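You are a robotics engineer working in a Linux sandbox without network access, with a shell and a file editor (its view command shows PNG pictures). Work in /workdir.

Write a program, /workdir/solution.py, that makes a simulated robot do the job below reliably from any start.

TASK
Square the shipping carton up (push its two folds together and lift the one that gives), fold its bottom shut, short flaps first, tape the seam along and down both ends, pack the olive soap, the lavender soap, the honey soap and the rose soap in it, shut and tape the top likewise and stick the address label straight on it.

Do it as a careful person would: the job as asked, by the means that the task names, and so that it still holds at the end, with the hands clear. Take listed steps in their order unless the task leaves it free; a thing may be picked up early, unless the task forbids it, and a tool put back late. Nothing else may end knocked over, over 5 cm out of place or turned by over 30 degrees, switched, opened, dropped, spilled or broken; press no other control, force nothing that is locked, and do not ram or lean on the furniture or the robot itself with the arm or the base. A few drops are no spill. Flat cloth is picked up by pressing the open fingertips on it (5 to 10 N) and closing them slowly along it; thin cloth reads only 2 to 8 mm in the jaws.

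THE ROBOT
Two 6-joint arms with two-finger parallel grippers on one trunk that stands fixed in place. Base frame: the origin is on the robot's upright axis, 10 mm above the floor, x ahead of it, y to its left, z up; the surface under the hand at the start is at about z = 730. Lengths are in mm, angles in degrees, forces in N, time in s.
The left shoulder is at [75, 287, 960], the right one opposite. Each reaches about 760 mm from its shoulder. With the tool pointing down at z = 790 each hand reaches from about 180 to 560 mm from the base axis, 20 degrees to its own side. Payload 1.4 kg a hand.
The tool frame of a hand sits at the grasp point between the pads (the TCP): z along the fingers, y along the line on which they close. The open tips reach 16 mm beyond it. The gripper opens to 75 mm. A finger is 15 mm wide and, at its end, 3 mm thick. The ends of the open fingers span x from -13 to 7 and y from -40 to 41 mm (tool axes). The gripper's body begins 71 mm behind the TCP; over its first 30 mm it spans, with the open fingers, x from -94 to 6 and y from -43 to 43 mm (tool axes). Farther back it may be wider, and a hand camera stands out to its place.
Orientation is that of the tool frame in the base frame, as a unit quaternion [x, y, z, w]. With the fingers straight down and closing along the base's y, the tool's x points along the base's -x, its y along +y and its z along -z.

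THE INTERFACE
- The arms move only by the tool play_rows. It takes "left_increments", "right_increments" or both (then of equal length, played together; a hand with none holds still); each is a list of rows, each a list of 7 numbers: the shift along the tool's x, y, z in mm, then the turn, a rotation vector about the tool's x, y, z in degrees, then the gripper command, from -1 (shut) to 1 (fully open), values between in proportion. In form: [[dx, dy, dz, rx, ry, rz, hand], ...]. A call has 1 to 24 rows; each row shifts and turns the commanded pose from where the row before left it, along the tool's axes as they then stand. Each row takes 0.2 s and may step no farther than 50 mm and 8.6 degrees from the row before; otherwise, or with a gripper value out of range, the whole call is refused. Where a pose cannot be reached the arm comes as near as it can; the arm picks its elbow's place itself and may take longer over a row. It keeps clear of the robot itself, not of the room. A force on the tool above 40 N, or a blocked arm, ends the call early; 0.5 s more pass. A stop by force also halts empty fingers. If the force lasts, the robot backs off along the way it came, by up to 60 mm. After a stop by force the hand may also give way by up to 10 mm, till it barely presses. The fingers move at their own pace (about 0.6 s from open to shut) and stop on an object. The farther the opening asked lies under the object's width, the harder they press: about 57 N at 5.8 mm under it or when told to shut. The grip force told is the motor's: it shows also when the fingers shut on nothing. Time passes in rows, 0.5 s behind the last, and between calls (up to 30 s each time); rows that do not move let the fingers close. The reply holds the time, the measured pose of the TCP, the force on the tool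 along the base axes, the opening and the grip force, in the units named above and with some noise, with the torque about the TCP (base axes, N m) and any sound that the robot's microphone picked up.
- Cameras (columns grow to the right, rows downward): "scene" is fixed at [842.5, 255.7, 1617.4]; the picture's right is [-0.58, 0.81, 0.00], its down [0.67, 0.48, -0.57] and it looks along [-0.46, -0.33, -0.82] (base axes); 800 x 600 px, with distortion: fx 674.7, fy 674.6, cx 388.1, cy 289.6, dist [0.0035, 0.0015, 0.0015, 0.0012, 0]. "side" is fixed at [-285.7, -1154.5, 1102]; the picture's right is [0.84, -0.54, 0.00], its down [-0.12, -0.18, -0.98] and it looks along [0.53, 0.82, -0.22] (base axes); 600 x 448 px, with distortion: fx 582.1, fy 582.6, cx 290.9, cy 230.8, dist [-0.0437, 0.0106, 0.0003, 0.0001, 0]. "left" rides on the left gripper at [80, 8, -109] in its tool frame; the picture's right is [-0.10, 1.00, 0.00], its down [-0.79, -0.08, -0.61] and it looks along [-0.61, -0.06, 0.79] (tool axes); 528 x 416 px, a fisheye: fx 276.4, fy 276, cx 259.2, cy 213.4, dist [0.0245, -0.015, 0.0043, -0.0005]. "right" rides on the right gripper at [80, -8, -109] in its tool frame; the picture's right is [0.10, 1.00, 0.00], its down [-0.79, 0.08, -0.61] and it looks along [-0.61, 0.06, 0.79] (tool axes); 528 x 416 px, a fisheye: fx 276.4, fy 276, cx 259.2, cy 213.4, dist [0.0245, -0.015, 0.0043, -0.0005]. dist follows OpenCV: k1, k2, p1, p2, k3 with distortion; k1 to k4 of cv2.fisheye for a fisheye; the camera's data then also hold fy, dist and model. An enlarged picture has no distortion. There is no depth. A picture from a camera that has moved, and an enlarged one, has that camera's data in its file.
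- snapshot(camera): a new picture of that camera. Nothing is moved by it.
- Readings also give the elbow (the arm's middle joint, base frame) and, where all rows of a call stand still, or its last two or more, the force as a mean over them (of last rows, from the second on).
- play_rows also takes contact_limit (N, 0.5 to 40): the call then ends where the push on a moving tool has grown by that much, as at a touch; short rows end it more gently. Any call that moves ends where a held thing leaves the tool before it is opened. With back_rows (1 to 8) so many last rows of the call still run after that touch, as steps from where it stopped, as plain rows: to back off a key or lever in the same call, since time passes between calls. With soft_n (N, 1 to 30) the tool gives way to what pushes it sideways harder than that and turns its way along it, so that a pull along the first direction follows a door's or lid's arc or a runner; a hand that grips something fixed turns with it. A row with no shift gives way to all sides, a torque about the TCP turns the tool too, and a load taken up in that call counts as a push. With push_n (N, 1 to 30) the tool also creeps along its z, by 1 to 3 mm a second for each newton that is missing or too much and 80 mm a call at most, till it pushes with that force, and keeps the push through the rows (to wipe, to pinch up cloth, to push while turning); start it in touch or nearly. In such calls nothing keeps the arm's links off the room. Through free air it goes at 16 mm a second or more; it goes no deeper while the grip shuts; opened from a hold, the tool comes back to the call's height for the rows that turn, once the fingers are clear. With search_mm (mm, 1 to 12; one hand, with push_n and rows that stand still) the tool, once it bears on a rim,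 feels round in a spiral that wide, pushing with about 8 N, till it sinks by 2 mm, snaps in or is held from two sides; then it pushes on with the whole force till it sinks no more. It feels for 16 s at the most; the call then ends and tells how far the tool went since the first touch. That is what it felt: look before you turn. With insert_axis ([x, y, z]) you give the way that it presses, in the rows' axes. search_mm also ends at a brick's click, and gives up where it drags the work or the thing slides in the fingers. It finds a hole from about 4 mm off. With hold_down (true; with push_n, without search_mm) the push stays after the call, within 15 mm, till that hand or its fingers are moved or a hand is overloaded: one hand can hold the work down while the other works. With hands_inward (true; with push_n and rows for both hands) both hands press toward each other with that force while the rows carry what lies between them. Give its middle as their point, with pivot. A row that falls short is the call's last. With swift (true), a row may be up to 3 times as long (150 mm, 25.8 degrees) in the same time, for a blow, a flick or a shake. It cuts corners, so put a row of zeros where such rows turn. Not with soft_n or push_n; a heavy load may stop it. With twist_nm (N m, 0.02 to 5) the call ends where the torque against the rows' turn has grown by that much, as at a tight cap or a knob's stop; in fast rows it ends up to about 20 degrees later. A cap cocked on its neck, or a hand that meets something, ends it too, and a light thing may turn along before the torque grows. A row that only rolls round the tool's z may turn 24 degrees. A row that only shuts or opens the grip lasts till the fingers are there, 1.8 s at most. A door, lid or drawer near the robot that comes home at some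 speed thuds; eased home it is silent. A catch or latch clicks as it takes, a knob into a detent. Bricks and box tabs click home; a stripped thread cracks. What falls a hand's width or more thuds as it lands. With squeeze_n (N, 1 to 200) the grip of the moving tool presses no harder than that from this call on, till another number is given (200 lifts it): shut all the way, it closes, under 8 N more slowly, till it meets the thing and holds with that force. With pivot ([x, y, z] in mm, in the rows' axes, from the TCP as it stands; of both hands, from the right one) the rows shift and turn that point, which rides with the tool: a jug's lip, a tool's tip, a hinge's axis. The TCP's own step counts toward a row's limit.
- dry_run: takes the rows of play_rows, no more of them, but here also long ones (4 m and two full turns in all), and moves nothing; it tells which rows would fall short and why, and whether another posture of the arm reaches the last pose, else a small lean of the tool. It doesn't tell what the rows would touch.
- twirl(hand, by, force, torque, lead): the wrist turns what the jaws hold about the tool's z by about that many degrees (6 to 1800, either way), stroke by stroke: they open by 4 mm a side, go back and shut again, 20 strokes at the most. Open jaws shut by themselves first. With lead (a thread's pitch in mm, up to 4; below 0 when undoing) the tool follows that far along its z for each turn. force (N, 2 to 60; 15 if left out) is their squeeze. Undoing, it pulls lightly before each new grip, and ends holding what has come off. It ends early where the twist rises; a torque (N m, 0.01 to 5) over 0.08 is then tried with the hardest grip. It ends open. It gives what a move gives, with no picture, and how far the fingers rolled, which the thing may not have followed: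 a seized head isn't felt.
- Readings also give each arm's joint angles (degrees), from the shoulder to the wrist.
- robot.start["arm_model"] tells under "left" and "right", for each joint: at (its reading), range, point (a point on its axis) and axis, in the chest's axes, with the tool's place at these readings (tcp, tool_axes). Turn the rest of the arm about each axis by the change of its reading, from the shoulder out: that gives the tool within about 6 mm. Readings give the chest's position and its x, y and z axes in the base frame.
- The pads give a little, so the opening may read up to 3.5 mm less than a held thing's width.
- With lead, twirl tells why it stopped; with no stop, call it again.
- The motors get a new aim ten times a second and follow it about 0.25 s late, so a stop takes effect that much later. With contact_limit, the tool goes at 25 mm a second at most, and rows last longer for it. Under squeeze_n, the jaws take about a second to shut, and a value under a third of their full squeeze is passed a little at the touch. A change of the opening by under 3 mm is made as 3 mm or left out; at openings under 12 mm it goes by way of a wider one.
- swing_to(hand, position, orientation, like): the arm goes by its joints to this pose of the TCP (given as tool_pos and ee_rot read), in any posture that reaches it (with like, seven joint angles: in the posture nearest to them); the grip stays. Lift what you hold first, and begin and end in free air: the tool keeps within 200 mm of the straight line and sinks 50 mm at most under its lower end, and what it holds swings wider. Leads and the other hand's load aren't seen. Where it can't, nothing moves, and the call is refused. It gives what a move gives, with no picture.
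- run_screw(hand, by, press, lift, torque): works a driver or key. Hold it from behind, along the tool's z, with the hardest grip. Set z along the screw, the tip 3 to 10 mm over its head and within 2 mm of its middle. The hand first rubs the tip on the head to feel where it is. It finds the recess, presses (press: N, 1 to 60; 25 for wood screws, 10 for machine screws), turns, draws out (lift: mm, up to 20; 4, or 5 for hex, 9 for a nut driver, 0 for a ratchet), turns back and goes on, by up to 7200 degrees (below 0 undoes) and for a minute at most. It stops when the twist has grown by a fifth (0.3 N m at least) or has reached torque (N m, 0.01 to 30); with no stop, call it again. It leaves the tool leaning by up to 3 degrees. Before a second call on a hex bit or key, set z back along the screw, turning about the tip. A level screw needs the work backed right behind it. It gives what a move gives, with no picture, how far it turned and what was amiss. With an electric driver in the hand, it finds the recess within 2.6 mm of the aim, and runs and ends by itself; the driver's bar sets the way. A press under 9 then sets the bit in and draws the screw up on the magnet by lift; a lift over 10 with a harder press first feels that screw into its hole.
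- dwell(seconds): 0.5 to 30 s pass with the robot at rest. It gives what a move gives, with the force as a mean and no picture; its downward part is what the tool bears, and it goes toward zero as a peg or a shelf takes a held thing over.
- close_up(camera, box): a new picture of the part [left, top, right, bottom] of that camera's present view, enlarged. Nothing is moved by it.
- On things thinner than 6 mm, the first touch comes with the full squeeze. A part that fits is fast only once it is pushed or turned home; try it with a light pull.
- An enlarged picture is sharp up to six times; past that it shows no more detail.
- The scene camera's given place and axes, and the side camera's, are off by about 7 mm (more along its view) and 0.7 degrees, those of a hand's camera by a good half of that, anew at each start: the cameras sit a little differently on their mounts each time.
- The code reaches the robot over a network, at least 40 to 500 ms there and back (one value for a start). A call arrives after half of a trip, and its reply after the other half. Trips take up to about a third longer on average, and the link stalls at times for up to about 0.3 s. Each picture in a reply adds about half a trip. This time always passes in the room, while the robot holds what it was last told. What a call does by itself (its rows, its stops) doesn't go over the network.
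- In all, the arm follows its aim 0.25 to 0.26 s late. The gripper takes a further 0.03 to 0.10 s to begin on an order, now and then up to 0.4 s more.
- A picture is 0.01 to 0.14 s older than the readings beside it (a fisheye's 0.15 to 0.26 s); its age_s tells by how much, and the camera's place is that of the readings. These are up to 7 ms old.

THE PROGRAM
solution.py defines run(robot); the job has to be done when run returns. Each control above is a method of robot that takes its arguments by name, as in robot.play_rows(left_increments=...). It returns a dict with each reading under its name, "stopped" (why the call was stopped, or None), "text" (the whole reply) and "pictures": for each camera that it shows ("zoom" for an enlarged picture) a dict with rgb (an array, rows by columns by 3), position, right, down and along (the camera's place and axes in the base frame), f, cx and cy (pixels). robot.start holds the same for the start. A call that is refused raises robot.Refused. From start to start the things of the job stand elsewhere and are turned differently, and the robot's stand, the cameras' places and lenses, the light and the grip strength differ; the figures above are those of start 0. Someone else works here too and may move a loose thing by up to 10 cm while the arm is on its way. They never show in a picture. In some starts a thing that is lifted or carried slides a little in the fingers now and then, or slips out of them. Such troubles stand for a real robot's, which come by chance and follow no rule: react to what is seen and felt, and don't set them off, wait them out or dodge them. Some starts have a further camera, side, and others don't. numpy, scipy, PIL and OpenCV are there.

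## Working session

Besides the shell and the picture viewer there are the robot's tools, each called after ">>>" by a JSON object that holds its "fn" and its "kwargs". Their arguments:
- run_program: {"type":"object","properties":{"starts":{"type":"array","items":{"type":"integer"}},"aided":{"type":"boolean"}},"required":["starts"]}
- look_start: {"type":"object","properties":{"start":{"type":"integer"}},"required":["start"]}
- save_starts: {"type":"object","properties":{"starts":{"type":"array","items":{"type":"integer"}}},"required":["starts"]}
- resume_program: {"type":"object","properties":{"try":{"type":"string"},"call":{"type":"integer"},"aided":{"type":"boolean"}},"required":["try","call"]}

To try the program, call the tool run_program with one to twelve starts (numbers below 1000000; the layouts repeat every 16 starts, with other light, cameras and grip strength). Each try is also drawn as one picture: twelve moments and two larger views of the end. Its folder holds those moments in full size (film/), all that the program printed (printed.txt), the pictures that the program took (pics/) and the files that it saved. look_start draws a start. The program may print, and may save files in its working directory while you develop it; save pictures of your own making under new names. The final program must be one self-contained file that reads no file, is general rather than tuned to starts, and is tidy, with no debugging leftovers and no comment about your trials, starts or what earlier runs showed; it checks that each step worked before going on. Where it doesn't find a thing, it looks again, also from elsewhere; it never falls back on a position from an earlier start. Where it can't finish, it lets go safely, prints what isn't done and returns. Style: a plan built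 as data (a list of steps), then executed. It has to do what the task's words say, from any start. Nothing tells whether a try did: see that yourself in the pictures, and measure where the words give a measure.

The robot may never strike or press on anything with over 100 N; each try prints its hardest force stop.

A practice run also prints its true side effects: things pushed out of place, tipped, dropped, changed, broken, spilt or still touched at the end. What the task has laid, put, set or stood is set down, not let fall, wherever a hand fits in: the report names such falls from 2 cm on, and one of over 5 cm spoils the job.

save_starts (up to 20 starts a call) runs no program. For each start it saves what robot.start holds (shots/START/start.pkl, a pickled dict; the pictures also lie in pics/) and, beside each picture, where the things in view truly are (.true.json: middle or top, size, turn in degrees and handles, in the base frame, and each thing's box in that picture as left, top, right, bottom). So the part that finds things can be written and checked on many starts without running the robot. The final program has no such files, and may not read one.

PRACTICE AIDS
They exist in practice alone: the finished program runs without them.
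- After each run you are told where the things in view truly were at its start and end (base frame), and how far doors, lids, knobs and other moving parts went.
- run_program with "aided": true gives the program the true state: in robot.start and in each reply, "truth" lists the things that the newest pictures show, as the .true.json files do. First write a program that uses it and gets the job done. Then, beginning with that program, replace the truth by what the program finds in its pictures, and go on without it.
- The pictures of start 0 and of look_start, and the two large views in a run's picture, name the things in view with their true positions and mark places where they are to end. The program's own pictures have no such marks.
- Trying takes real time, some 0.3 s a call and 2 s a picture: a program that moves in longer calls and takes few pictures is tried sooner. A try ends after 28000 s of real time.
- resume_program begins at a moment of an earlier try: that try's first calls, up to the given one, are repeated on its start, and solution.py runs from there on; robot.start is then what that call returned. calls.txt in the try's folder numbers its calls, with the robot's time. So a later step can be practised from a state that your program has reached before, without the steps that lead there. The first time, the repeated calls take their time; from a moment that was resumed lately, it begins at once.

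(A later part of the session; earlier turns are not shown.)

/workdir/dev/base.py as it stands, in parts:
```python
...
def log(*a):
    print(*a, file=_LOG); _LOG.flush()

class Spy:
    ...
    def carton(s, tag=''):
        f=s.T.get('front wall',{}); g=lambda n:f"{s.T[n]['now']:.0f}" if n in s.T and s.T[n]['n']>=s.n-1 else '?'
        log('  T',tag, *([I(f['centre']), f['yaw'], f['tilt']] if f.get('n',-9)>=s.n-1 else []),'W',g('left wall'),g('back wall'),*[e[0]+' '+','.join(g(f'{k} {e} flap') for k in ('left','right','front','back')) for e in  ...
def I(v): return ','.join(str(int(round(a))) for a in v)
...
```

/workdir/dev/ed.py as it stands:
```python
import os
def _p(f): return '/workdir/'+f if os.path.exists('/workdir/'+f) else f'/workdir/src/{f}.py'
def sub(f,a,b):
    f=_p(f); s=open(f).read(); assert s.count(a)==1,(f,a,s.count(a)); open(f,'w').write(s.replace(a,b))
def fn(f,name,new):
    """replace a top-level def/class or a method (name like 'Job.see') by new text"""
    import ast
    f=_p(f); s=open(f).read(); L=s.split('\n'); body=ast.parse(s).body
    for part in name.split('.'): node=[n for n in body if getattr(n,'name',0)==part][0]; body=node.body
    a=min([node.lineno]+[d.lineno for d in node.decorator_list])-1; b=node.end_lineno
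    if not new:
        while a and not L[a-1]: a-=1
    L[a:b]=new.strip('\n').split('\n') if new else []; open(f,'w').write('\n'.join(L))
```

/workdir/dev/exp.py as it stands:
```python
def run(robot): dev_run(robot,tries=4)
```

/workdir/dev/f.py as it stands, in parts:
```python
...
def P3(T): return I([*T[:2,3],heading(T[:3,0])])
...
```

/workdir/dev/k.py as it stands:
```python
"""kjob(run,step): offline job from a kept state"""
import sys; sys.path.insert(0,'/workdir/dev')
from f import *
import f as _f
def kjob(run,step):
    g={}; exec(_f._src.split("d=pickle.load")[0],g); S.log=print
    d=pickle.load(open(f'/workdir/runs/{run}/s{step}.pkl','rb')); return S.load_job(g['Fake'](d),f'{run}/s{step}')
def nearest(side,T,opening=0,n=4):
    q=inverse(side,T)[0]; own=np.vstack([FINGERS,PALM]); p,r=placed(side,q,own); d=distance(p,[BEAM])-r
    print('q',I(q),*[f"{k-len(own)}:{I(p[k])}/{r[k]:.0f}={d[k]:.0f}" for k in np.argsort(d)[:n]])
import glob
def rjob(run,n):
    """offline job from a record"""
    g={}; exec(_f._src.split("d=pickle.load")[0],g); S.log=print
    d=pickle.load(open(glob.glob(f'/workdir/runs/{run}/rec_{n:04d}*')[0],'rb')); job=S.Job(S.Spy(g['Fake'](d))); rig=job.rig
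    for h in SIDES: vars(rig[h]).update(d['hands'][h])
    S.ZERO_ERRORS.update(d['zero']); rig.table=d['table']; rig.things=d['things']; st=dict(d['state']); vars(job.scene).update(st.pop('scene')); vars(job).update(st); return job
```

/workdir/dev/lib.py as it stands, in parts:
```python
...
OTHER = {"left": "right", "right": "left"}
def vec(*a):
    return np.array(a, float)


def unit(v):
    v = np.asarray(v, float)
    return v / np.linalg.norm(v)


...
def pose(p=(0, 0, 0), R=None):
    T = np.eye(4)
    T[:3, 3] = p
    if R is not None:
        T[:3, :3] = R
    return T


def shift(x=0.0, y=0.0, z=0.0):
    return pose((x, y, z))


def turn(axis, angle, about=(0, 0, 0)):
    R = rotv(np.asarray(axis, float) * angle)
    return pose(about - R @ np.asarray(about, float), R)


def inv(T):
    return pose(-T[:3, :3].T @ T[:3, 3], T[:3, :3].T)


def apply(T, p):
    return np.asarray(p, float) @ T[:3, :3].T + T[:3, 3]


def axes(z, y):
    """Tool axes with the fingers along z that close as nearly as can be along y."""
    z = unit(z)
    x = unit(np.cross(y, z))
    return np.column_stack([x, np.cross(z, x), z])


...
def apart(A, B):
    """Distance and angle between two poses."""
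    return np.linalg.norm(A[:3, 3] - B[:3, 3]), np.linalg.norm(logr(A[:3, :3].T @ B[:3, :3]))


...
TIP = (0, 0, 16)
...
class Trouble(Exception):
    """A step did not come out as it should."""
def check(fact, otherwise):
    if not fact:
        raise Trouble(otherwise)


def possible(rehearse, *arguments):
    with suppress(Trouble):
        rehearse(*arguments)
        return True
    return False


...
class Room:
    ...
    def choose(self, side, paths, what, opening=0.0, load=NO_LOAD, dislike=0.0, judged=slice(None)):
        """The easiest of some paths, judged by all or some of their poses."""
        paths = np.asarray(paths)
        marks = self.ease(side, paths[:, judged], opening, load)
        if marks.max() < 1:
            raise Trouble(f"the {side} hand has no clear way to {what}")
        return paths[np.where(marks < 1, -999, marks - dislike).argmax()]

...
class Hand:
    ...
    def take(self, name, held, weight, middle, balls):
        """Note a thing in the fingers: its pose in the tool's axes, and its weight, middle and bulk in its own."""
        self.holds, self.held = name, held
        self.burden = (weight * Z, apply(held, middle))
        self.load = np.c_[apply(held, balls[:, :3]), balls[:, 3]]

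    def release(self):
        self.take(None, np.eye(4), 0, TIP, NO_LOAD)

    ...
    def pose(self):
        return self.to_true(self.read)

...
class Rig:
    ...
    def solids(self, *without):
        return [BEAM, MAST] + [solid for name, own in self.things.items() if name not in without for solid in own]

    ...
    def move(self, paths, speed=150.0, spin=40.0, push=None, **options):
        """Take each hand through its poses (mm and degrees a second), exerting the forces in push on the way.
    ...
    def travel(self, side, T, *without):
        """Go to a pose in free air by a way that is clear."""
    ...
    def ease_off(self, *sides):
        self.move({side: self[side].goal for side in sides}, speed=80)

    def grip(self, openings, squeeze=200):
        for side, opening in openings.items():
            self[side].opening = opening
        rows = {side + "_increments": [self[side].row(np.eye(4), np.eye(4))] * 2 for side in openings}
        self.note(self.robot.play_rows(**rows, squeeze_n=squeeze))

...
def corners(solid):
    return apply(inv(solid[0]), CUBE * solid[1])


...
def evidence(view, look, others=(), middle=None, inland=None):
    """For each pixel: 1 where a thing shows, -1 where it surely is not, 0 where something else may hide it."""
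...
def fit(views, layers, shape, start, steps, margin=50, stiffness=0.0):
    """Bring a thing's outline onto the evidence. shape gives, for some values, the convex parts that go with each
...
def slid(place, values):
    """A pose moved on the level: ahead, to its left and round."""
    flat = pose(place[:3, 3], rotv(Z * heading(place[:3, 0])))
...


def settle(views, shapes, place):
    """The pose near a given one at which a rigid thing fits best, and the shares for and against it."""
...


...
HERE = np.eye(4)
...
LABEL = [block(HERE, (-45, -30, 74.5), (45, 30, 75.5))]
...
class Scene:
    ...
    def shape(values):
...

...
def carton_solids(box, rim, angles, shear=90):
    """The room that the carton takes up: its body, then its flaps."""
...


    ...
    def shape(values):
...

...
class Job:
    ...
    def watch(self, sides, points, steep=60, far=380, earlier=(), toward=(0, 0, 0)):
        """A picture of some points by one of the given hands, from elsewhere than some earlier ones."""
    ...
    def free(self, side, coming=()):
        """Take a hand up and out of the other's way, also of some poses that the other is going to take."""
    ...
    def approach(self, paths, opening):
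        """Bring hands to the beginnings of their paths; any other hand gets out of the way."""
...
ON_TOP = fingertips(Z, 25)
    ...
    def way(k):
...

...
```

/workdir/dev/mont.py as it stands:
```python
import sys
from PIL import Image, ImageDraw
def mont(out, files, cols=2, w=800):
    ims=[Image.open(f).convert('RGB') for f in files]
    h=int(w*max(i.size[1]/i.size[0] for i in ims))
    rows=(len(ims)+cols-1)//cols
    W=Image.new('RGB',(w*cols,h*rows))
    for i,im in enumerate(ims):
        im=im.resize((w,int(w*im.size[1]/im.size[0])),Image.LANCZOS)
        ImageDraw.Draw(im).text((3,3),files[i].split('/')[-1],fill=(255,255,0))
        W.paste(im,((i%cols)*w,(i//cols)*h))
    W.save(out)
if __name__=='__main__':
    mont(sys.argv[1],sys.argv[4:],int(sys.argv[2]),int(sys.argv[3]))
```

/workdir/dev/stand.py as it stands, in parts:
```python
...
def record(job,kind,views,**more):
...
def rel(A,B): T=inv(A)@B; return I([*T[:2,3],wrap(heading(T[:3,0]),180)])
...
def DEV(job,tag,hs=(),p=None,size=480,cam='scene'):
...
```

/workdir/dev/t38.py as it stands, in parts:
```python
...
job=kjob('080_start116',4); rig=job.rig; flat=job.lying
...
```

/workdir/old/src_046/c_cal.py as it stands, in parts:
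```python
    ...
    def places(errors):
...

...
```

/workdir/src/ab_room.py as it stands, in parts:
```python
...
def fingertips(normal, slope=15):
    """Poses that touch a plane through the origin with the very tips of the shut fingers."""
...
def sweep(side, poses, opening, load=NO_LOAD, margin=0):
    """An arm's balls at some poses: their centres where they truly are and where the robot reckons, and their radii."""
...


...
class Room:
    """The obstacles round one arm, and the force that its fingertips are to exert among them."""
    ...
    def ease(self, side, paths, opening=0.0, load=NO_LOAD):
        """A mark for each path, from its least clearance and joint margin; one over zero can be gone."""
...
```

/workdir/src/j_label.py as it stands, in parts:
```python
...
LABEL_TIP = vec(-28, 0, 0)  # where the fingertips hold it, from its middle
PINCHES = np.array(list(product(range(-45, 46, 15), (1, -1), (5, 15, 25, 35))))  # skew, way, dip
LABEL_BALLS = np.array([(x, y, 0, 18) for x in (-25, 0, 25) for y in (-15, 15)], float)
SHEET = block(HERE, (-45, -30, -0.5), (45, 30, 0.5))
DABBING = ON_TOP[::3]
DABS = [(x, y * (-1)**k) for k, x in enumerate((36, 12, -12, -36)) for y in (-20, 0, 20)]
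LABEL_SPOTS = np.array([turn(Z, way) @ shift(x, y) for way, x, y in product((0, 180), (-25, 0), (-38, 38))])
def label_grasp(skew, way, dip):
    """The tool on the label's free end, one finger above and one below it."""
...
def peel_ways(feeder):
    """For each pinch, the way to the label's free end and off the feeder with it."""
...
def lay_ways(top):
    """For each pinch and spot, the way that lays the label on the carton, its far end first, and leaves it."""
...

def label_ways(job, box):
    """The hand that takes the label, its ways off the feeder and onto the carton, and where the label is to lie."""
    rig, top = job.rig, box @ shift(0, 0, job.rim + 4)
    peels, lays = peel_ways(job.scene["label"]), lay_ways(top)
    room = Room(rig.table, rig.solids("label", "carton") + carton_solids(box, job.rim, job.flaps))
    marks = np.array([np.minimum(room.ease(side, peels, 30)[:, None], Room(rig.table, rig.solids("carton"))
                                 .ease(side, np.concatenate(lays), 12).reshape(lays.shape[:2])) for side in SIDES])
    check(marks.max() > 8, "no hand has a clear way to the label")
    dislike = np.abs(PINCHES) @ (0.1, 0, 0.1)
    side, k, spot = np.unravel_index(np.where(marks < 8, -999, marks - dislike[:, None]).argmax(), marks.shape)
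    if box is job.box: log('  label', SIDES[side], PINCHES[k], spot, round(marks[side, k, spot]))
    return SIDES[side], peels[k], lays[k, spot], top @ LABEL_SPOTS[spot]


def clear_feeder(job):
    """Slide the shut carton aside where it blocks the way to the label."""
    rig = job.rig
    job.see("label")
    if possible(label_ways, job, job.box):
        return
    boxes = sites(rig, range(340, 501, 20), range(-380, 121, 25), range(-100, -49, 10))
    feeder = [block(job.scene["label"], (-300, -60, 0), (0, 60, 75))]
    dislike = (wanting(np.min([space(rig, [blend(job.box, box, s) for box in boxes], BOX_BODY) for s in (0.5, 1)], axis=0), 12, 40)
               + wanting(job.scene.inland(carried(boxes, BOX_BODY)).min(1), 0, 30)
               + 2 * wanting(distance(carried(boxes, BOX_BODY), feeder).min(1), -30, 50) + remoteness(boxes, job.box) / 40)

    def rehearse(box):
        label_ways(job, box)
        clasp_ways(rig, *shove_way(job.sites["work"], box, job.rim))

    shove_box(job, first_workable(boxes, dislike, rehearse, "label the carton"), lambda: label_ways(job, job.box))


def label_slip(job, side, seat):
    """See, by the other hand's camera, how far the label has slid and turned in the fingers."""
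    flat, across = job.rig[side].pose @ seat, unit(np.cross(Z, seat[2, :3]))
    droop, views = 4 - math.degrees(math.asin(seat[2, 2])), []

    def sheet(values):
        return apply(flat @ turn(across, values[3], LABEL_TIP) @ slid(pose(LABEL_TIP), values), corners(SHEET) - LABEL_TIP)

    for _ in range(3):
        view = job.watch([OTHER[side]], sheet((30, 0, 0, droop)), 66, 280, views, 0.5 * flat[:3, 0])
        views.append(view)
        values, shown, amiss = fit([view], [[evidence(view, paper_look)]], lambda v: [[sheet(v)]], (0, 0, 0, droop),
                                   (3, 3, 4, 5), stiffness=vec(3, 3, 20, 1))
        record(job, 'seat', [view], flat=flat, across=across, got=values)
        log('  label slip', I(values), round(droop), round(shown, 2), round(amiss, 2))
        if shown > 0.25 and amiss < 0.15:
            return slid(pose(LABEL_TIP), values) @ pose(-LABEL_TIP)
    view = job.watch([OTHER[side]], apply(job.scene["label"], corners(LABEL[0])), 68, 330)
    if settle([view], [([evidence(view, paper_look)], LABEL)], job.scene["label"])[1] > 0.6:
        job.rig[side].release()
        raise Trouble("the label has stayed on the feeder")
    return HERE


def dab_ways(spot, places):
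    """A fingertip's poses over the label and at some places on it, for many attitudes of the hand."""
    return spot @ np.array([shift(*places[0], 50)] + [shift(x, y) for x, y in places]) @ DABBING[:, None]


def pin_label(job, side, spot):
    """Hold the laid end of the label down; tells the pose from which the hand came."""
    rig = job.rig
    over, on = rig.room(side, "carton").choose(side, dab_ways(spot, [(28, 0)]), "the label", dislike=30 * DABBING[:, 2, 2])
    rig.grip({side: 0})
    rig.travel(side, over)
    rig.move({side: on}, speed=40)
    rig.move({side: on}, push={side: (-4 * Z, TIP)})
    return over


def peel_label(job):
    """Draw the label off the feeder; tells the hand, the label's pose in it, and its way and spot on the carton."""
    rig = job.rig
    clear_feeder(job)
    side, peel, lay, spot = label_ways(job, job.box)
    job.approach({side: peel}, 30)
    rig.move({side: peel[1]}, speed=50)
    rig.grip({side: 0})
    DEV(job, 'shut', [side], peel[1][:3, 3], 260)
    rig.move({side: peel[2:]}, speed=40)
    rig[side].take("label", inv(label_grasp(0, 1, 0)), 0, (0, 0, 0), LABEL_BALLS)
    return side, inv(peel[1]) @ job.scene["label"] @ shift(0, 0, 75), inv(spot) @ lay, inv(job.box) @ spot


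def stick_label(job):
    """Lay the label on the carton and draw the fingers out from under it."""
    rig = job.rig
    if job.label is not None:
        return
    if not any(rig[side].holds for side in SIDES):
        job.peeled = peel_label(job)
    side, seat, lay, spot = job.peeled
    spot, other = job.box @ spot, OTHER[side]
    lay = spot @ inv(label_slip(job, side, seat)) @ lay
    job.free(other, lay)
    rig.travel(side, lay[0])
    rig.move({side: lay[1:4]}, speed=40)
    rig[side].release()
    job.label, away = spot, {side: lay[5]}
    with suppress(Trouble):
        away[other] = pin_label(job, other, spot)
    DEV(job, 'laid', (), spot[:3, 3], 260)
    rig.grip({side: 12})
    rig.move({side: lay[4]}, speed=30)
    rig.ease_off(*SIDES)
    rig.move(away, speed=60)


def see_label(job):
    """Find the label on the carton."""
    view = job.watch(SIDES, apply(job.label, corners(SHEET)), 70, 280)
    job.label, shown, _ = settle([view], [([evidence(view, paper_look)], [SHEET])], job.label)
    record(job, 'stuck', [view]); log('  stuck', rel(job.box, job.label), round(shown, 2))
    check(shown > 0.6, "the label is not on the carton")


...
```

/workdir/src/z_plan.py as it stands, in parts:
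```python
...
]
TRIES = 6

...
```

```bash
cd /workdir; sed -n 1,60p src/ab_room.py; cd dev; cat > t48.py <<'E'
from k import *
for run in sorted(glob.glob('/workdir/runs/08[059]*')):
    f=glob.glob(run+'/rec_*seat.pkl')
    if not f: continue
    run=run.split('/')[-1]; job=rjob(run,int(f[0].split('_')[-2])); rig=job.rig
    side,seat,lay,spot=job.peeled; spot=job.box@spot; o=OTHER[side]
    out=[]
    for D in (ON_TOP[::3],ON_TOP,fingertips(Z,12)):
        ways=spot@np.array([shift(28,0,50),shift(28,0)])@D[:,None]
        out.append([Room(rig.table,rig.solids('carton'),oth).ease(o,ways).max() for oth in (None,sweep(side,[spot@lay[3]],0))])
    print(run,side,P3(spot),[I(a) for a in out])
print(len(ON_TOP))
E
python3 t48.py
```

```text
# ---------------------------------------------------------------- keeping clear

class Trouble(Exception):
    """A step did not come out as it should."""


def check(fact, otherwise):
    if not fact:
        raise Trouble(otherwise)


def possible(rehearse, *arguments):
    with suppress(Trouble):
        rehearse(*arguments)
        return True
    return False


def first_possible(choices, rehearse):
    """The first of some choices with which a rehearsal goes through, and what that gives."""
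    *earlier, last = choices
    for choice in earlier:
        with suppress(Trouble):
            return choice, rehearse(choice)
    return last, rehearse(last)


def block(place, low, high):
    """A solid box, given by two opposite corners in the axes of a pose."""
    low, high = vec(*low), vec(*high)
    return inv(place @ pose((low + high) / 2)), np.abs(high - low) / 2


BEAM = block(np.eye(4), (-100, -440, 700), (140, 440, 895))
MAST = block(np.eye(4), (-200, -90, 895), (20, 90, 1800))
BEAM_CORE = block(np.eye(4), (-100, -430, 835), (138, 430, 835))
NO_LOAD = np.zeros((0, 4))
FINGER = np.array([(6, 3, 16), (-6, 3, 16), (6, 6, 0), (-19, 6, 0), (6, 12, -16), (-14, 12, -16), (-34, 12, -16),
                   (7, 20, -33), (-20, 20, -33), (-52, 20, -33), (8, 28, -50), (-18, 28, -50), (-44, 28, -50),
                   (-72, 26, -44), (-94, 28, -52)], float)  # x, thickness, z
FINGERS = np.array([(x, s * y, z, 0) for x, thickness, z in FINGER for y in (0, thickness) for s in (-1, 1)])
PALM = np.array([(x, y, z, 0) for x in (-94, -68, -42, -16, 9) for y in (-43, 43) for z in (-68, -87)]
                + [(-44, 0, z, 30) for z in (-105, -135, -170)] + [(x, 0, -123, 9) for x in (5, 25, 45, 65)]
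                + [(-78, 0, -90, 18), (-5, 0, -75, 14), (86, 0, -121, 22)], float)  # balls: x, y, z, radius
JAW = ((0, 2, 10, 9), (-8, 3, -10, 15), (-6, 8, -34, 16), (-34, 6, -29, 15), (-8, 15, -56, 19), (-46, 14, -54, 19), (-82, 18, -57, 16))
JAWS = np.array([vec(*ball) * (1, s, 1, 1) for ball in JAW for s in (-1, 1)])
FIST = np.array([(-22, 0, -78, 36), (-66, 0, -78, 36), (-44, 0, -125, 33), (-44, 0, -170, 30), (10, 0, -123, 14),
                 (36, 0, -123, 13), (60, 0, -123, 13), (86, 0, -121, 20)], float)
ARM = [(1, (0, 0, 90, 40)), (1, (0, 0, 180, 42)), (2, (0, 0, 0, 57)), (2, (-53, 40, 31, 46)), (2, (-53, -40, 31, 46)),
       (2, (-60, 0, 95, 35)), (2, (-64, 0, 135, 35)), (2, (-64, 0, 172, 35)), (2, (-61, 0, 215, 44)), (3, (-2, 0, 3, 48)),
       (3, (-5, 0, 27, 43)), (3, (-68, 0, 58, 34)), (3, (-72, 0, 82, 31)), (4, (0, 0, 12, 30))]  # joint, ball
ATTITUDES = np.array([rotv(Z * way) @ rotv(Y * -tilt) @ rotv(Z * (roll - way)) @ down()
                      for tilt in range(12, 76, 8) for way in range(0, 360, 15) for roll in range(0, 360, 15)])


def fingertips(normal, slope=15):
    """Poses that touch a plane through the origin with the very tips of the shut fingers."""
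    own = np.vstack([FINGERS, PALM])
080_start112 left 442,-157,-53 ['23,23', '23,23', '23,23']
080_start115 right 397,-222,-53 ['5,-14', '6,0', '23,0']
080_start117 right 349,-376,-91 ['-79,-79', '-79,-79', '-33,-33']
080_start119 left 404,-210,-53 ['23,23', '23,23', '23,23']
080_start123 left 378,-178,-55 ['23,23', '23,23', '23,23']
080_start124 left 418,-181,-55 ['23,23', '23,23', '23,23']
080_start125 left 367,-240,-63 ['23,23', '23,23', '23,23']
085_start129 left 440,-179,-54 ['23,23', '23,23', '23,23']
085_start130 left 431,-167,-51 ['23,23', '23,23', '23,23']
085_start134 right 411,-219,-52 ['-1,-1', '2,0', '23,0']
085_start136 left 381,-232,-82 ['23,23', '23,23', '23,23']
085_start141 right 385,100,100 ['23,23', '23,23', '23,23']
085_start142 left 443,-142,-52 ['23,23', '23,23', '23,23']
089_start144 left 401,-184,-51 ['23,23', '23,23', '23,23']
089_start147 right 402,-221,-53 ['1,-2', '3,-2', '23,-1']
089_start148 left 442,-157,-53 ['23,23', '23,23', '23,23']
089_start151 left 443,-164,-52 ['23,23', '23,23', '23,23']
089_start152 right 398,-248,-55 ['-12,-12', '-11,-11', '23,0']
089_start153 left 442,-127,-52 ['23,23', '23,23', '23,23']
089_start154 left 461,-144,-50 ['23,23', '23,23', '23,23']
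089_start155 left 444,-145,-51 ['23,23', '23,23', '23,23']
089_start156 left 410,-177,-56 ['23,23', '23,23', '23,23']
089_start157 right 419,-270,-72 ['-37,-37', '-34,-34', '15,-2']
089_start159 right 346,-362,-82 ['-71,-71', '-68,-68', '-22,-22']
912
```

```bash
cd /workdir; python3 dev/mont.py dev/m.png 4 480 $(for s in 080_start115 080_start117 085_start134 089_start147 089_start152 089_start159 089_start157 089_start154; do ls runs/$s/*_laid.png | tail -1; done); cat src/b_rig.py
```

```text
# ---------------------------------------------------------------- the robot

FELL_SHORT = r"(left|right) hand out of reach.*?row (\d+).*?short by ([\d.]+) mm and ([\d.]+) degrees"


def camera_pose(picture):
    R = np.column_stack([picture["right"], picture["down"], picture["along"]])
    return pose(picture["position"], Rotation.from_matrix(R).as_matrix())


class View:
    """A picture together with the place and lens of its camera."""

    def __init__(self, picture, place):
        self.rgb = np.ascontiguousarray(picture["rgb"])
        self.place = place
        self.focal = vec(picture["f"], picture.get("fy", picture["f"]))
        self.centre = vec(picture["cx"], picture["cy"])
        self.fisheye = picture.get("model") == "fisheye"
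        self.dist = picture.get("dist")

    def stretch(self, t):
        k = self.dist
        return 1 + t**2 * (k[0] + t**2 * (k[1] + t**2 * (k[2] + t**2 * k[3])))

    def project(self, points):
        p = apply(inv(self.place), points)
        if self.fisheye:
            r = np.maximum(np.hypot(p[..., 0], p[..., 1]), 1e-9)
            t = np.minimum(np.arctan2(r, p[..., 2]), 1.7)
            scale = t * self.stretch(t) / r
        else:
            scale = 1 / np.maximum(p[..., 2], 1.0)
        return p[..., :2] * scale[..., None] * self.focal + self.centre

    def own_rays(self, pixels):
        a = (np.asarray(pixels, float) - self.centre) / self.focal
        r = np.maximum(np.linalg.norm(a, axis=-1, keepdims=True), 1e-9)
        t = np.arctan(r)
        if self.fisheye:
            for _ in range(8):
                t = r / self.stretch(t)
        return np.concatenate([a / r * np.sin(t), np.cos(t)], axis=-1)

    def rays(self, pixels):
        return self.own_rays(pixels) @ self.place[:3, :3].T

    def sample(self, points, image=None):
        """Colours (or another layer's values) seen at a 2-D array of points; zero outside the picture."""
        uv = self.project(points).astype(np.float32)
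        return cv2.remap(self.rgb if image is None else image, uv[..., 0], uv[..., 1], cv2.INTER_LINEAR)


class Hand:
    """One arm: what it was last told, and how its true pose differs from the motors' readings."""

    def __init__(self, side, reading):
        self.side = side
        ZERO_ERRORS[side] = np.zeros(6)
        self.mount = None
        self.mount_error = self.base_error = np.eye(4)
        self.note(reading)
        self.aim, self.astray = self.read, False
        self.pressing_at = None
        self.opening = self.width
        self.release()

    def take(self, name, held, weight, middle, balls):
        """Note a thing in the fingers: its pose in the tool's axes, and its weight, middle and bulk in its own."""
        self.holds, self.held = name, held
        self.burden = (weight * Z, apply(held, middle))
        self.load = np.c_[apply(held, balls[:, :3]), balls[:, 3]]

    def release(self):
        self.take(None, np.eye(4), 0, TIP, NO_LOAD)

    def note(self, reading):
        side = self.side
        self.joints = joints_read(side, reading)
        self.read = forward(side, self.joints)
        self.read[:3, 3] = reading[side + "_tool_pos"]
        self.force = vec(*reading.get(side + "_mean force", reading[side + "_wrist_force"]))
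        self.moment = vec(*reading[side + "_moment"])
        self.width = reading[side + "_gripper_width"]

    def give_up_aim(self):
        self.aim, self.pressing_at, self.astray = self.read, None, True

    def row(self, A, B):
        step = inv(A) @ B
        return [float(v) for v in (*step[:3, 3], *logr(step[:3, :3]), np.clip(self.opening / 37.5 - 1, -1, 1))]

    def to_true(self, T):
        q = inverse(self.side, T)[0]
        return self.base_error @ forward(self.side, q + ZERO_ERRORS[self.side] + sag(self.side, q))

    def to_read(self, T):
        q = inverse(self.side, inv(self.base_error) @ T)[0] - ZERO_ERRORS[self.side]
        return forward(self.side, np.clip(q - sag(self.side, q), JOINT_LOW - 1, JOINT_HIGH + 1))

    @property
    def pose(self):
        return self.to_true(self.read)

    @property
    def goal(self):
        return self.to_true(self.aim) if self.pressing_at is None else self.pressing_at


class Rig:
    """Moves the hands through true poses, round what is known to stand on the table, and takes pictures."""

    def __init__(self, robot):
        self.robot = robot
        self.hands = {side: Hand(side, robot.start) for side in SIDES}
        self.reply = robot.start
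        self.table = 740.0
        self.things = {}

    def __getitem__(self, side):
        return self.hands[side]

    def note(self, reply, touch=False, moving=()):
        """Take in the readings. After a stop, the robot goes on from where the stopped hand is."""
        self.reply, stopped = reply, reply["stopped"]
        for hand in self.hands.values():
            hand.note(reply)
        if stopped and not touch:
            for side in SIDES:
                self[side].astray = True
                if side in stopped or side in moving:
                    self[side].give_up_aim()
            raise Trouble(stopped)

    def solids(self, *without):
        return [BEAM, MAST] + [solid for name, own in self.things.items() if name not in without for solid in own]

    def room(self, side, *without, more=()):
        """What one hand has to keep clear of: the table, the things on it and the other arm."""
        other = self[OTHER[side]]
        return Room(self.table, self.solids(*without) + list(more), sweep(other.side, [other.pose], other.width, other.load))

    def move(self, paths, speed=150.0, spin=40.0, push=None, **options):
        """Take each hand through its poses (mm and degrees a second), exerting the forces in push on the way.

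        Tells whether it ended at a touch that was asked for; any other stop is a trouble."""
        hands, ahead = [self[side] for side in paths], []
        for hand in hands:
            path = np.reshape(paths[hand.side], (-1, 4, 4))
            hand.pressing_at = path[-1]
            forces, at = (push or {}).get(hand.side, (np.zeros(3), TIP))
            ahead.append([hand.to_read(lean(hand.side, T, [(F, at), hand.burden]))
                          for T, F in zip(path, np.broadcast_to(forces, (len(path), 3)))])
        ahead = [[own[min(k, len(own) - 1)] for own in ahead] for k in range(max(map(len, ahead)))]
        stuck = 0
        while ahead:
            aims = [[hand.aim for hand in hands]]
            for target in ahead:
                legs = list(zip(aims[-1], target))
                spans = np.array([apart(*leg) for leg in legs]) / (0.2 * min(speed, 240), 0.2 * min(spin, 42))
                n = max(1, math.ceil(spans.max() - 1e-6))
                aims += [[blend(*leg, (i + 1) / n) for leg in legs] for i in range(n)]
            done, short = self.play(hands, aims[:25], options)
            if self.reply["stopped"]:
                return True
            ahead = aims[done + 1:]
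            if short:
                ahead, stuck = ahead[2:] or ahead[-1:], stuck + 1
            if stuck > 6:
                for hand in hands:
                    hand.pressing_at = hand.pose
                raise Trouble("an arm cannot follow its way")
        return False

    def play(self, hands, aims, options):
        """One call. Tells how many rows were played, and whether the last of them fell short."""
        parts = list(zip(*aims))
        rows = {hand.side + "_increments": [hand.row(A, B) for A, B in zip(part, part[1:])] for hand, part in zip(hands, parts)}
        self.note(self.robot.play_rows(**rows, **options), "contact_limit" in options, [hand.side for hand in hands])
        short = {side: rest for side, *rest in re.findall(FELL_SHORT, self.reply["text"])}
        done = max((int(row) for row, *_ in short.values()), default=len(aims) - 1)
        for hand, part in zip(hands, parts):
            hand.aim = part[done]
            if self.reply["stopped"]:
                hand.aim, hand.pressing_at = self.nearest(part, hand.read), None
            elif hand.side in short:
                missing = vec(*short[hand.side][1:]).sum() / (sum(apart(part[done - 1], part[done])) + 1e-6)
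                hand.aim, hand.astray = blend(part[done], part[done - 1], min(missing, 1)), True
        return done, bool(short)

    @staticmethod
    def nearest(part, T):
        between = [blend(A, B, s) for A, B in zip(part, part[1:]) for s in np.linspace(0, 1, 12)]
        return min(between, key=lambda A: sum(apart(A, T)))

    def swing(self, goals, **options):
        """Go through the poses by the joints."""
        stages = {side: inverse(side, np.array([self[side].goal, *np.reshape(T, (-1, 4, 4))]))[0]
                  for side, T in goals.items()}
        paths = {side: [] for side in goals}
        for k in range(min(map(len, stages.values())) - 1):
            n, worst = 1, 1.0
            while worst >= 1:
                n = math.ceil(n * worst)
                legs = {side: forward(side, np.linspace(q[k], q[k + 1], n + 1)) for side, q in stages.items()}
                worst = max((vec(*apart(A, B)) / (45, 8)).max() for leg in legs.values() for A, B in zip(leg, leg[1:]))
            for side, leg in legs.items():
                paths[side] += list(leg[1:])
        return self.move(paths, **{"speed": 240, "spin": 42, **options})

    def travel(self, side, T, *without):
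        """Go to a pose in free air by a way that is clear."""
        hand = self[side]
        self.swing({side: self.room(side, *without).route(side, hand.goal, T, max(hand.opening, hand.width), hand.load)})
        if vec(*apart(hand.pose, T)) @ (1, 2) > 40:
            hand.give_up_aim()
            raise Trouble(f"the {side} hand has not got where it should")
        if hand.astray:
            with suppress(self.robot.Refused):
                self.note(self.robot.swing_to(hand=side, position=hand.aim[:3, 3].tolist(), like=joints_told(side, hand.joints),
                                              orientation=Rotation.from_matrix(hand.aim[:3, :3]).as_quat().tolist()))
                hand.astray = False

    def feel_table(self, side, T):
        """Lower a hand that is over a pose in which it should just touch; tells how much higher it does."""
        hand = self[side]
        for believed in (1, 3, 6, 6):  # The joints' friction may feel like a touch.
            touched = self.move({side: shift(0, 0, -14) @ T}, speed=20, contact_limit=4)
            if not touched or hand.pose[2, 3] < T[2, 3] + believed:
                break
        return hand.pose[2, 3] - T[2, 3]

    def ease_off(self, *sides):
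        self.move({side: self[side].goal for side in sides}, speed=80)

    def grip(self, openings, squeeze=200):
        for side, opening in openings.items():
            self[side].opening = opening
        rows = {side + "_increments": [self[side].row(np.eye(4), np.eye(4))] * 2 for side in openings}
        self.note(self.robot.play_rows(**rows, squeeze_n=squeeze))

    def rest(self, seconds=0.5):
        self.note(self.robot.dwell(seconds=seconds))

    def look(self, side, box=None):
        if box is None:
            picture = self.robot.snapshot(camera=side)["pictures"][side]
        else:
            picture = self.robot.close_up(camera=side, box=[int(v) for v in box])["pictures"]["zoom"]
        hand = self[side]
        read = camera_pose(picture) @ inv(hand.mount)
        view = View(picture, hand.to_true(read) @ hand.mount @ hand.mount_error)
        view.side, view.read = side, read
        view.arms = {own.side: (own.joints, own.width, NO_LOAD if own.holds == "label" else own.load)
                     for own in self.hands.values()}
        return view
```

View /workdir/dev/m.png

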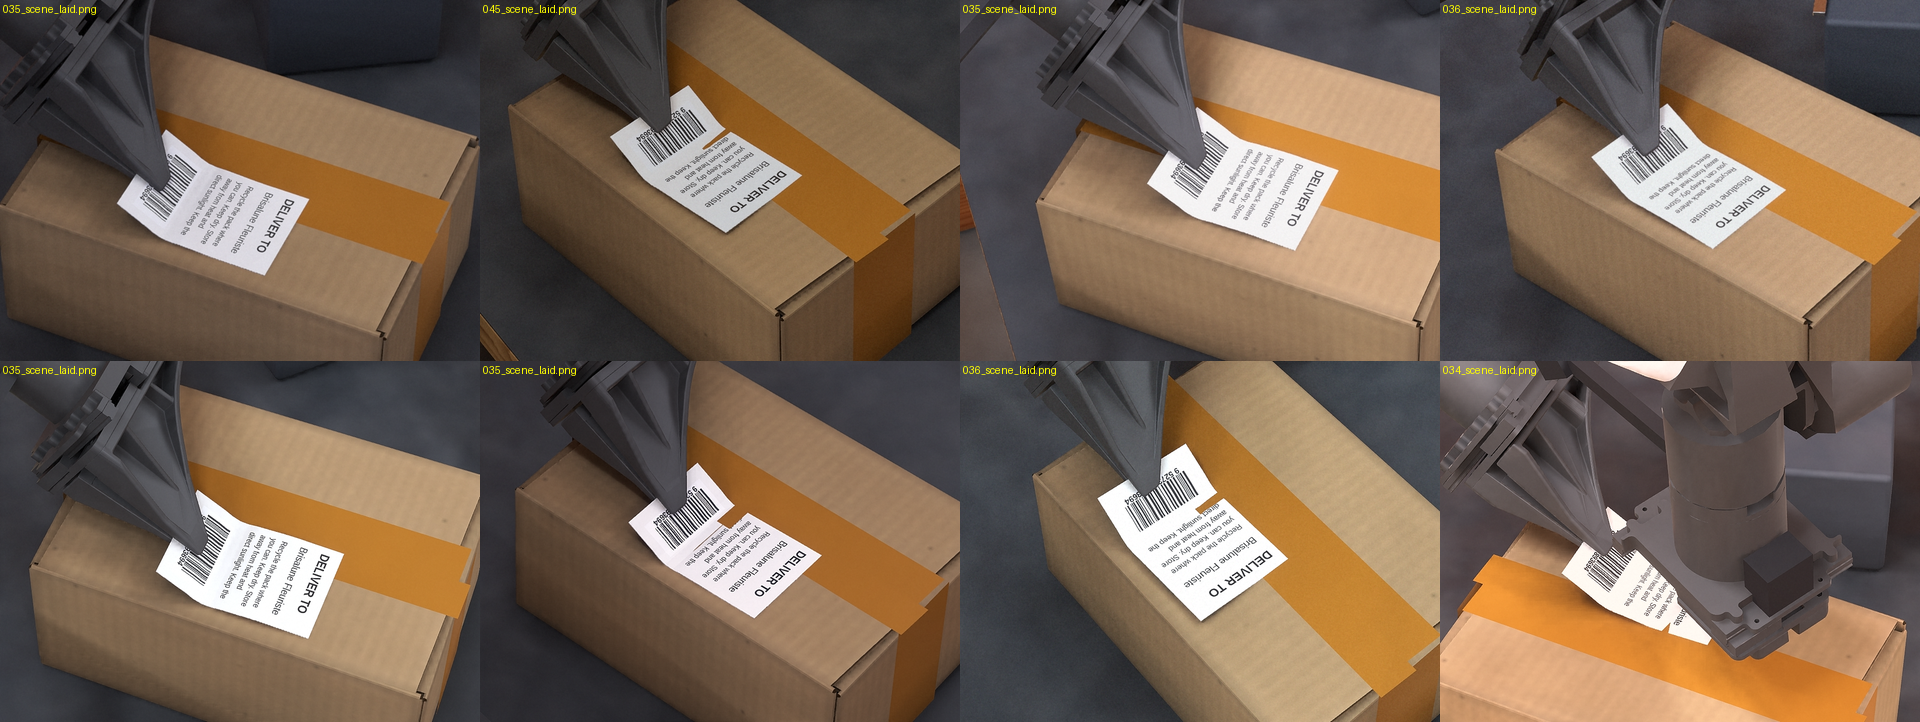

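```bash
cd /workdir; python3 - <<'E'
import sys; sys.path.insert(0,'dev')
from ed import *
f='src/j_label.py'
fn(f,'label_ways','''
def dab_ways(spot, places):
    """A fingertip's poses over the label and at some places on it, for many attitudes of the hand."""
    return spot @ np.array([shift(*places[0], 50)] + [shift(x, y) for x, y in places]) @ DABBING[:, None]


def pin_way(rig, side, laying, spot):
    """The way by which the other hand comes to hold the label's far end down, while one is laying it."""
    room = Room(rig.table, rig.solids("carton"), sweep(side, [laying], 12))
    return room.choose(OTHER[side], dab_ways(spot, [(28, 0)]), "the label", dislike=30 * DABBING[:, 2, 2])


def label_ways(job, box):
    """The hand that takes the label, its ways off the feeder and onto the carton, and where the label is to lie."""
    rig, top = job.rig, box @ shift(0, 0, job.rim + 4)
    peels, lays = peel_ways(job.scene["label"]), lay_ways(top)
    room = Room(rig.table, rig.solids("label", "carton") + carton_solids(box, job.rim, job.flaps))
    marks = np.array([np.minimum(room.ease(side, peels, 30)[:, None], Room(rig.table, rig.solids("carton"))
                                 .ease(side, np.concatenate(lays), 12).reshape(lays.shape[:2])) for side in SIDES])
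    check(marks.max() > 8, "no hand has a clear way to the label")
    marks = np.where(marks < 8, -999, marks - (np.abs(PINCHES) @ (0.1, 0, 0.1))[:, None])
    ways = [(own[k, n], side, peels[k], lays[k, n], top @ LABEL_SPOTS[n])
            for side, own in zip(SIDES, marks) for n, k in enumerate(own.argmax(0)) if own[k, n] > -999]
    return max(ways, key=lambda way: way[0] + 15 * possible(pin_way, rig, way[1], way[3][3], way[4]))[1:]
''')
s=open(f).read()
i=s.rindex('def dab_ways'); j=s.index('def peel_label'); s=s[:i]+s[j:]; open(f,'w').write(s)
fn(f,'label_slip','''
def label_slip(job, side, seat):
    """See, by the other hand's camera, how far the label has slid and turned in the fingers, in the tool's axes."""
    flat, across = job.rig[side].pose @ seat, unit(np.cross(Z, seat[2, :3]))
    droop, views = -math.degrees(math.asin(seat[2, 2])), []

    def hanging(values):
        return turn(across, droop + values[3], LABEL_TIP) @ slid(pose(LABEL_TIP), values) @ pose(-LABEL_TIP)

    def sheet(values):
        return apply(flat @ hanging(values), corners(SHEET))

    for _ in range(3):
        view = job.watch([OTHER[side]], sheet((30, 0, 0, 4)), 66, 280, views, 0.5 * flat[:3, 0])
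        views.append(view)
        values, shown, amiss = fit([view], [[evidence(view, paper_look)]], lambda v: [[sheet(v)]], (0, 0, 0, 4),
                                   (3, 3, 4, 5), stiffness=vec(3, 3, 20, 1))
        record(job, 'seat', [view], flat=flat, across=across, got=values)
        log('  label slip', I(values), round(droop), round(shown, 2), round(amiss, 2))
        if shown > 0.25 and amiss < 0.15:
            return seat @ hanging((*values[:3], 0)) @ inv(seat @ hanging((0, 0, 0, 0)))
    view = job.watch([OTHER[side]], apply(job.scene["label"], corners(LABEL[0])), 68, 330)
    if settle([view], [([evidence(view, paper_look)], LABEL)], job.scene["label"])[1] > 0.6:
        job.rig[side].release()
        raise Trouble("the label has stayed on the feeder")
    return HERE
''')
fn(f,'peel_label','''
def hold_label(hand):
    hand.take("label", inv(label_grasp(0, 1, 0)), 0, (0, 0, 0), LABEL_BALLS)


def peel_label(job):
    """Draw the label off the feeder; tells the hand, the label's pose in it, and its way and spot on the carton."""
    rig = job.rig
    clear_feeder(job)
    side, peel, lay, spot = label_ways(job, job.box)
    log('  label', side, I(apply(inv(job.scene["label"]) @ peel[1], (0, 0, 100)) - apply(inv(job.scene["label"]), peel[1][:3, 3])), rel(job.box, spot), possible(pin_way, rig, side, lay[3], spot))
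    job.approach({side: peel}, 30)
    rig.move({side: peel[1]}, speed=50)
    rig.grip({side: 0})
    DEV(job, 'shut', [side], peel[1][:3, 3], 260)
    rig.move({side: peel[2:]}, speed=40)
    hold_label(rig[side])
    return side, inv(peel[1]) @ job.scene["label"] @ shift(0, 0, 75), inv(spot) @ lay, inv(job.box) @ spot
''')
fn(f,'stick_label','''
def lay_label(job, side, seat, lay, spot):
    """Lay the label on the carton, hold it down if the other hand reaches it, and draw the fingers out from under it."""
    rig, spot, other = job.rig, job.box @ spot, OTHER[side]
    slipped = spot @ lay @ inv(label_slip(job, side, seat))
    lay = shift(0, 0, (apply(spot @ lay[3], TIP) - apply(slipped[3], TIP))[2]) @ slipped
    job.free(other, lay)
    rig.travel(side, lay[0])
    rig.move({side: lay[1:4]}, speed=40)
    rig[side].release()
    job.label, away = spot, {side: lay[5]}
    with suppress(Trouble):
        away[other], on = pin_way(rig, side, lay[3], spot)
        rig.grip({other: 0})
        rig.travel(other, away[other])
        rig.move({other: on}, speed=40)
        rig.move({other: on}, push={other: (-4 * Z, TIP)})
    DEV(job, 'laid', (), spot[:3, 3], 260)
    rig.grip({side: 12})
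    rig.move({side: lay[4]}, speed=30)
    rig.ease_off(*SIDES)
    rig.move(away, speed=60)


def stick_label(job):
    rig = job.rig
    if job.label is None:
        if not any(rig[side].holds for side in SIDES):
            job.peeled = peel_label(job)
        lay_label(job, *job.peeled)
    if not find_label(job):
        job.label, side = None, job.peeled[0]
        hold_label(rig[side])
        rig.grip({side: 0})
        raise Trouble("the label has stayed on the finger")
''')
sub(f,'''        away[other], on = pin_way(rig, side, lay[3], spot)
        rig.grip({other: 0})
        rig.travel(other, away[other])
''','''        over, on = pin_way(rig, side, lay[3], spot)
        rig.grip({other: 0})
        rig.travel(other, over)
        away[other] = over
''')
fn(f,'see_label','')
sub(f,'def stick_label(job):','''def find_label(job):
    """Note where the label lies on the carton; tells whether it does."""
    views = []
    for _ in range(2):
        views.append(job.watch(SIDES, apply(job.label, corners(SHEET)), 70, 280, views))
        place, shown, _ = settle(views[-1:], [([evidence(views[-1], paper_look)], [SHEET])], job.label)
        record(job, 'stuck', views[-1:]); log('  stuck', rel(job.box, place), round(shown, 2))
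        if shown > 0.6 and apart(place, job.label)[0] < 50:
            job.label = place
            return True
    return False


def stick_label(job):''')
sub(f,'''    rig = job.rig
    see_label(job)
    ways = dab_ways(job.label, DABS)
''','''    rig, ways = job.rig, dab_ways(job.label, DABS)
''')
sub(f,'''    see_label(job)
    check(abs''','''    check(find_label(job), "the label is not on the carton")
    check(abs''')
E
cat dev/exp_n.py; grep -n "label" dev/fake*.py | cut -c1-200; grep -n "def slid" -A4 src/*.py
```

```text
def _su(job):
    job.sites['stand']=standing_site(job); stand_up(job)
PLAN[6]=(PLAN[6][0],_su)
def _roll(job):
    draw_box(job); job.see_carton(); roll_box(job)
PLAN[13]=(PLAN[13][0],_roll)
def run(robot): dev_run(robot,last=8 if robot.start['time_s']<500 else 14,tries=1,resume=[('085_start128',6),('085_start141',6),('085_start131',6),('085_start135',6),('085_start137',13)])
dev/fake_more.py:3:S.label_slip=_seat
dev/fake_more.py:4:S.see_label=lambda job:job.watch(S.SIDES,S.apply(job.label,S.corners(S.SHEET)),70,280)
dev/fake_more.py:5:_pin=S.pin_label
dev/fake_more.py:9:S.pin_label=pin
src/d_see.py:228:def slid(place, values):
src/d_see.py-229-    """A pose moved on the level: ahead, to its left and round."""
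src/d_see.py-230-    flat = pose(place[:3, 3], rotv(Z * heading(place[:3, 0])))
src/d_see.py-231-    return flat @ pose((*values[:2], 0), rotv(Z * values[2])) @ inv(flat) @ place
src/d_see.py-232-
--
src/g_gun.py:174:def slide_gun(job, goals, dislike):
src/g_gun.py-175-    rig, way = job.rig, gun_way(job, goals, dislike)
src/g_gun.py-176-    if not way:
src/g_gun.py-177-        job.gun_amiss = True
src/g_gun.py-178-        return job.rake("gun", [GUN_MIDDLE, (10, 0, 29), (-45, 0, 29), ROLLER])
```

```bash
cd /workdir; grep -n "attempt" src/*.py | cut -c1-200; sed -n 1,10p dev/fake_more.py
```

```text
src/e_job.py:18:        self.sites, self.attempt, self.gun_amiss = {}, 0, False
src/eb_square.py:124:    if job.attempt:
src/eb_square.py:215:    if job.shear < 76 - 8 * job.attempt:
src/eb_square.py:221:    check(job.shear > 68 - 8 * job.attempt, "the carton does not stay square")
src/f_flaps.py:168:    if job.attempt:
src/f_flaps.py:170:    if job.attempt % 2 and job.flaps[k] < 20:
src/f_flaps.py:177:    check(ramp.lag() < (35 if job.attempt else 15), "a short flap is jammed")
src/g_gun.py:94:    if not job.attempt and not job.gun_amiss:
src/h_turn.py:96:    for side, out in (("right", 1), ("left", -1))[::1 - 2 * (job.attempt % 2)]:
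src/h_turn.py:125:            shove_box(job, site, lambda: check_site(job.box, site, 40 / (1 + job.attempt)))
src/i_soap.py:180:    name = left[max(0, job.attempt - 2) % len(left)]
src/k_site.py:163:                 if distance(apply(scene[name], SOAP_OUTLINE), zones).min() < -slack or not handy[name][0] and job.attempt < 3]
src/z_plan.py:65:    for job.attempt in range(TRIES):
src/z_plan.py:67:            if job.attempt and job.lying is not None:
def _seat(job,side,seat):
    job.watch([S.OTHER[side]],S.apply(job.rig[side].pose@seat,S.corners(S.SHEET)+(20,0,-30)),54,280); return S.HERE
S.label_slip=_seat
S.see_label=lambda job:job.watch(S.SIDES,S.apply(job.label,S.corners(S.SHEET)),70,280)
_pin=S.pin_label
def pin(*a):
    try: return _pin(*a)
    except S.Trouble as e: S.log('site NOPIN',e); raise
S.pin_label=pin
S.colour_inside=lambda *a:9999
```

```bash
cd /workdir; sed -n '/^#2 /,$p' runs/089_start149/log.txt | cut -c1-120; sed -n '/^#19/,/^#20/p' runs/089_start147/log.txt | cut -c1-150
```

```text
#2 [60] 115s move the soaps out of the way
  [63] olive l d -1,-1,0 q 96/1
  rake r 611,-26,758 0 95 tilt 52
[68] raked |r 566,-41,834 e-1,0,-2 0d F0,0,-1 M2,-4,3 w0.0
TROUBLE [69] the olive soap was out of reach @make_room
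  [79] carton r 403,-278,-92 d -2,1,-1 a 2 true [2.0] q 91/2
  [82] olive r d -44,-22,19 q 96/0
  shift olive r -> 540,-50 -30
  [85] olive r d 3,2,0 q 97/1
  [90] stopped in row 2 (right hand): the held thing left the tool
TROUBLE [90] stopped in row 2 (right hand): the held thing left the tool; the commanded pose is now the measured one @ma
  [92] stopped in row 1 (right hand): the held thing left the tool
  [100] carton r 403,-278,-92 d 0,0,0 a 2 true [2.0] q 92/2
  [103] olive r d 4,0,1 q 97/0
  [106] olive r d 0,-1,1 q 98/0
  shift olive l -> 440,230 -30
  [111] olive l d 15,89,5 q 89/2
TROUBLE [111] the olive has been moved @make_room>shift_soap>carry_soap>hover>confirm
  [118] carton r 403,-280,-92 d 2,0,0 a 2 true [2.0] q 94/2
  [121] olive r d -4,-2,-2 q 97/0
  shift olive l -> 440,230 -45
  [125] olive l d -1,-1,1 q 78/2
  [137] lavender r d 0,0,0 q 97/0
  shift lavender l -> 540,170 -30
  [141] lavender l d 2,-2,0 q 95/2
  [153] honey r d 1,-2,0 q 99/0
  shift honey l -> 640,110 -45
  [157] honey l d 1,2,0 q 90/0
  [169] rose r d 1,0,-1 q 98/0
  [172] rose r d 0,0,2 q 97/1
  shift rose r -> 380,130 -30
  [176] rose r d 1,0,-1 q 97/0
  [179] stopped in row 3 (right hand): the held thing left the tool
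TROUBLE [179] stopped in row 3 (right hand): the held thing left the tool; the commanded pose is now the measured one @m
GAVE UP
#19 [473] 831s pack soap 4 of 4
  [476] rose l d 0,-1,0 q 97/0
  berth 14,-20,12 13
  [479] rose l d -1,1,0 q 98/0
TROUBLE [481] the rose soap is not in the fingers @pack>carry_soap
  [490] carton r 364,-139,-146 d -4,2,-2 a 2,0,4,0 true 0,-0,1,0 sh 90/87 q 69/2
  [494] rose l d 42,23,2 q 98/0
  berth 14,-20,12 13
  [498] rose l d -2,0,-1 q 98/0
  [512] carton l 361,-141,-144 d 4,0,2 a 0,0,0,0 true 0,-0,1,0 sh 90/87 q 69/3
#20 [513] 895s bring the carton back before the hands
```

```bash
cd /workdir; python3 - <<'E'
import sys; sys.path.insert(0,'dev')
from ed import *
sub('src/i_soap.py','job.attempt - 2','job.attempt - 4')
sub('src/k_site.py','job.attempt < 3','job.attempt < 5')
sub('src/z_plan.py','TRIES = 6','TRIES = 8')
s=open('dev/fake_more.py').read(); i=s.index('S.see_label'); j=s.index('S.colour_inside')
open('dev/fake_more.py','w').write(s[:i]+"S.find_label=lambda job:job.watch(S.SIDES,S.apply(job.label,S.corners(S.SHEET)),70,280)\n"+s[j:])
E
echo "def run(robot): dev_run(robot,tries=8)" > dev/exp.py
echo "def run(robot): dev_run(robot,last=28,tries=4,resume=[('089_start157',26)])" > dev/exp_o.py; dev/mk.sh dev/exp_o.py; SHOW="label" timeout 300 dev/fakes.sh "133 131" | cut -c1-200
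```

```text
L131 robot 972s cpu 43s label left 91,0,-42 -25,-38,0 True|FAIL #26 stick the label on: the label has stayed on the finger @stick_label
L133 robot 1100s cpu 56s label right 79,21,-57 0,-38,0 False|FAIL #26 stick the label on: the label has stayed on the finger @stick_label
```

```bash
cd /workdir; sed -i 's/^S.find_label=lambda job:\(.*\)$/S.find_label=lambda job:[\1]/' dev/fake_more.py; grep find_label dev/fake_more.py
```

```text
S.find_label=lambda job:[job.watch(S.SIDES,S.apply(job.label,S.corners(S.SHEET)),70,280)]
```

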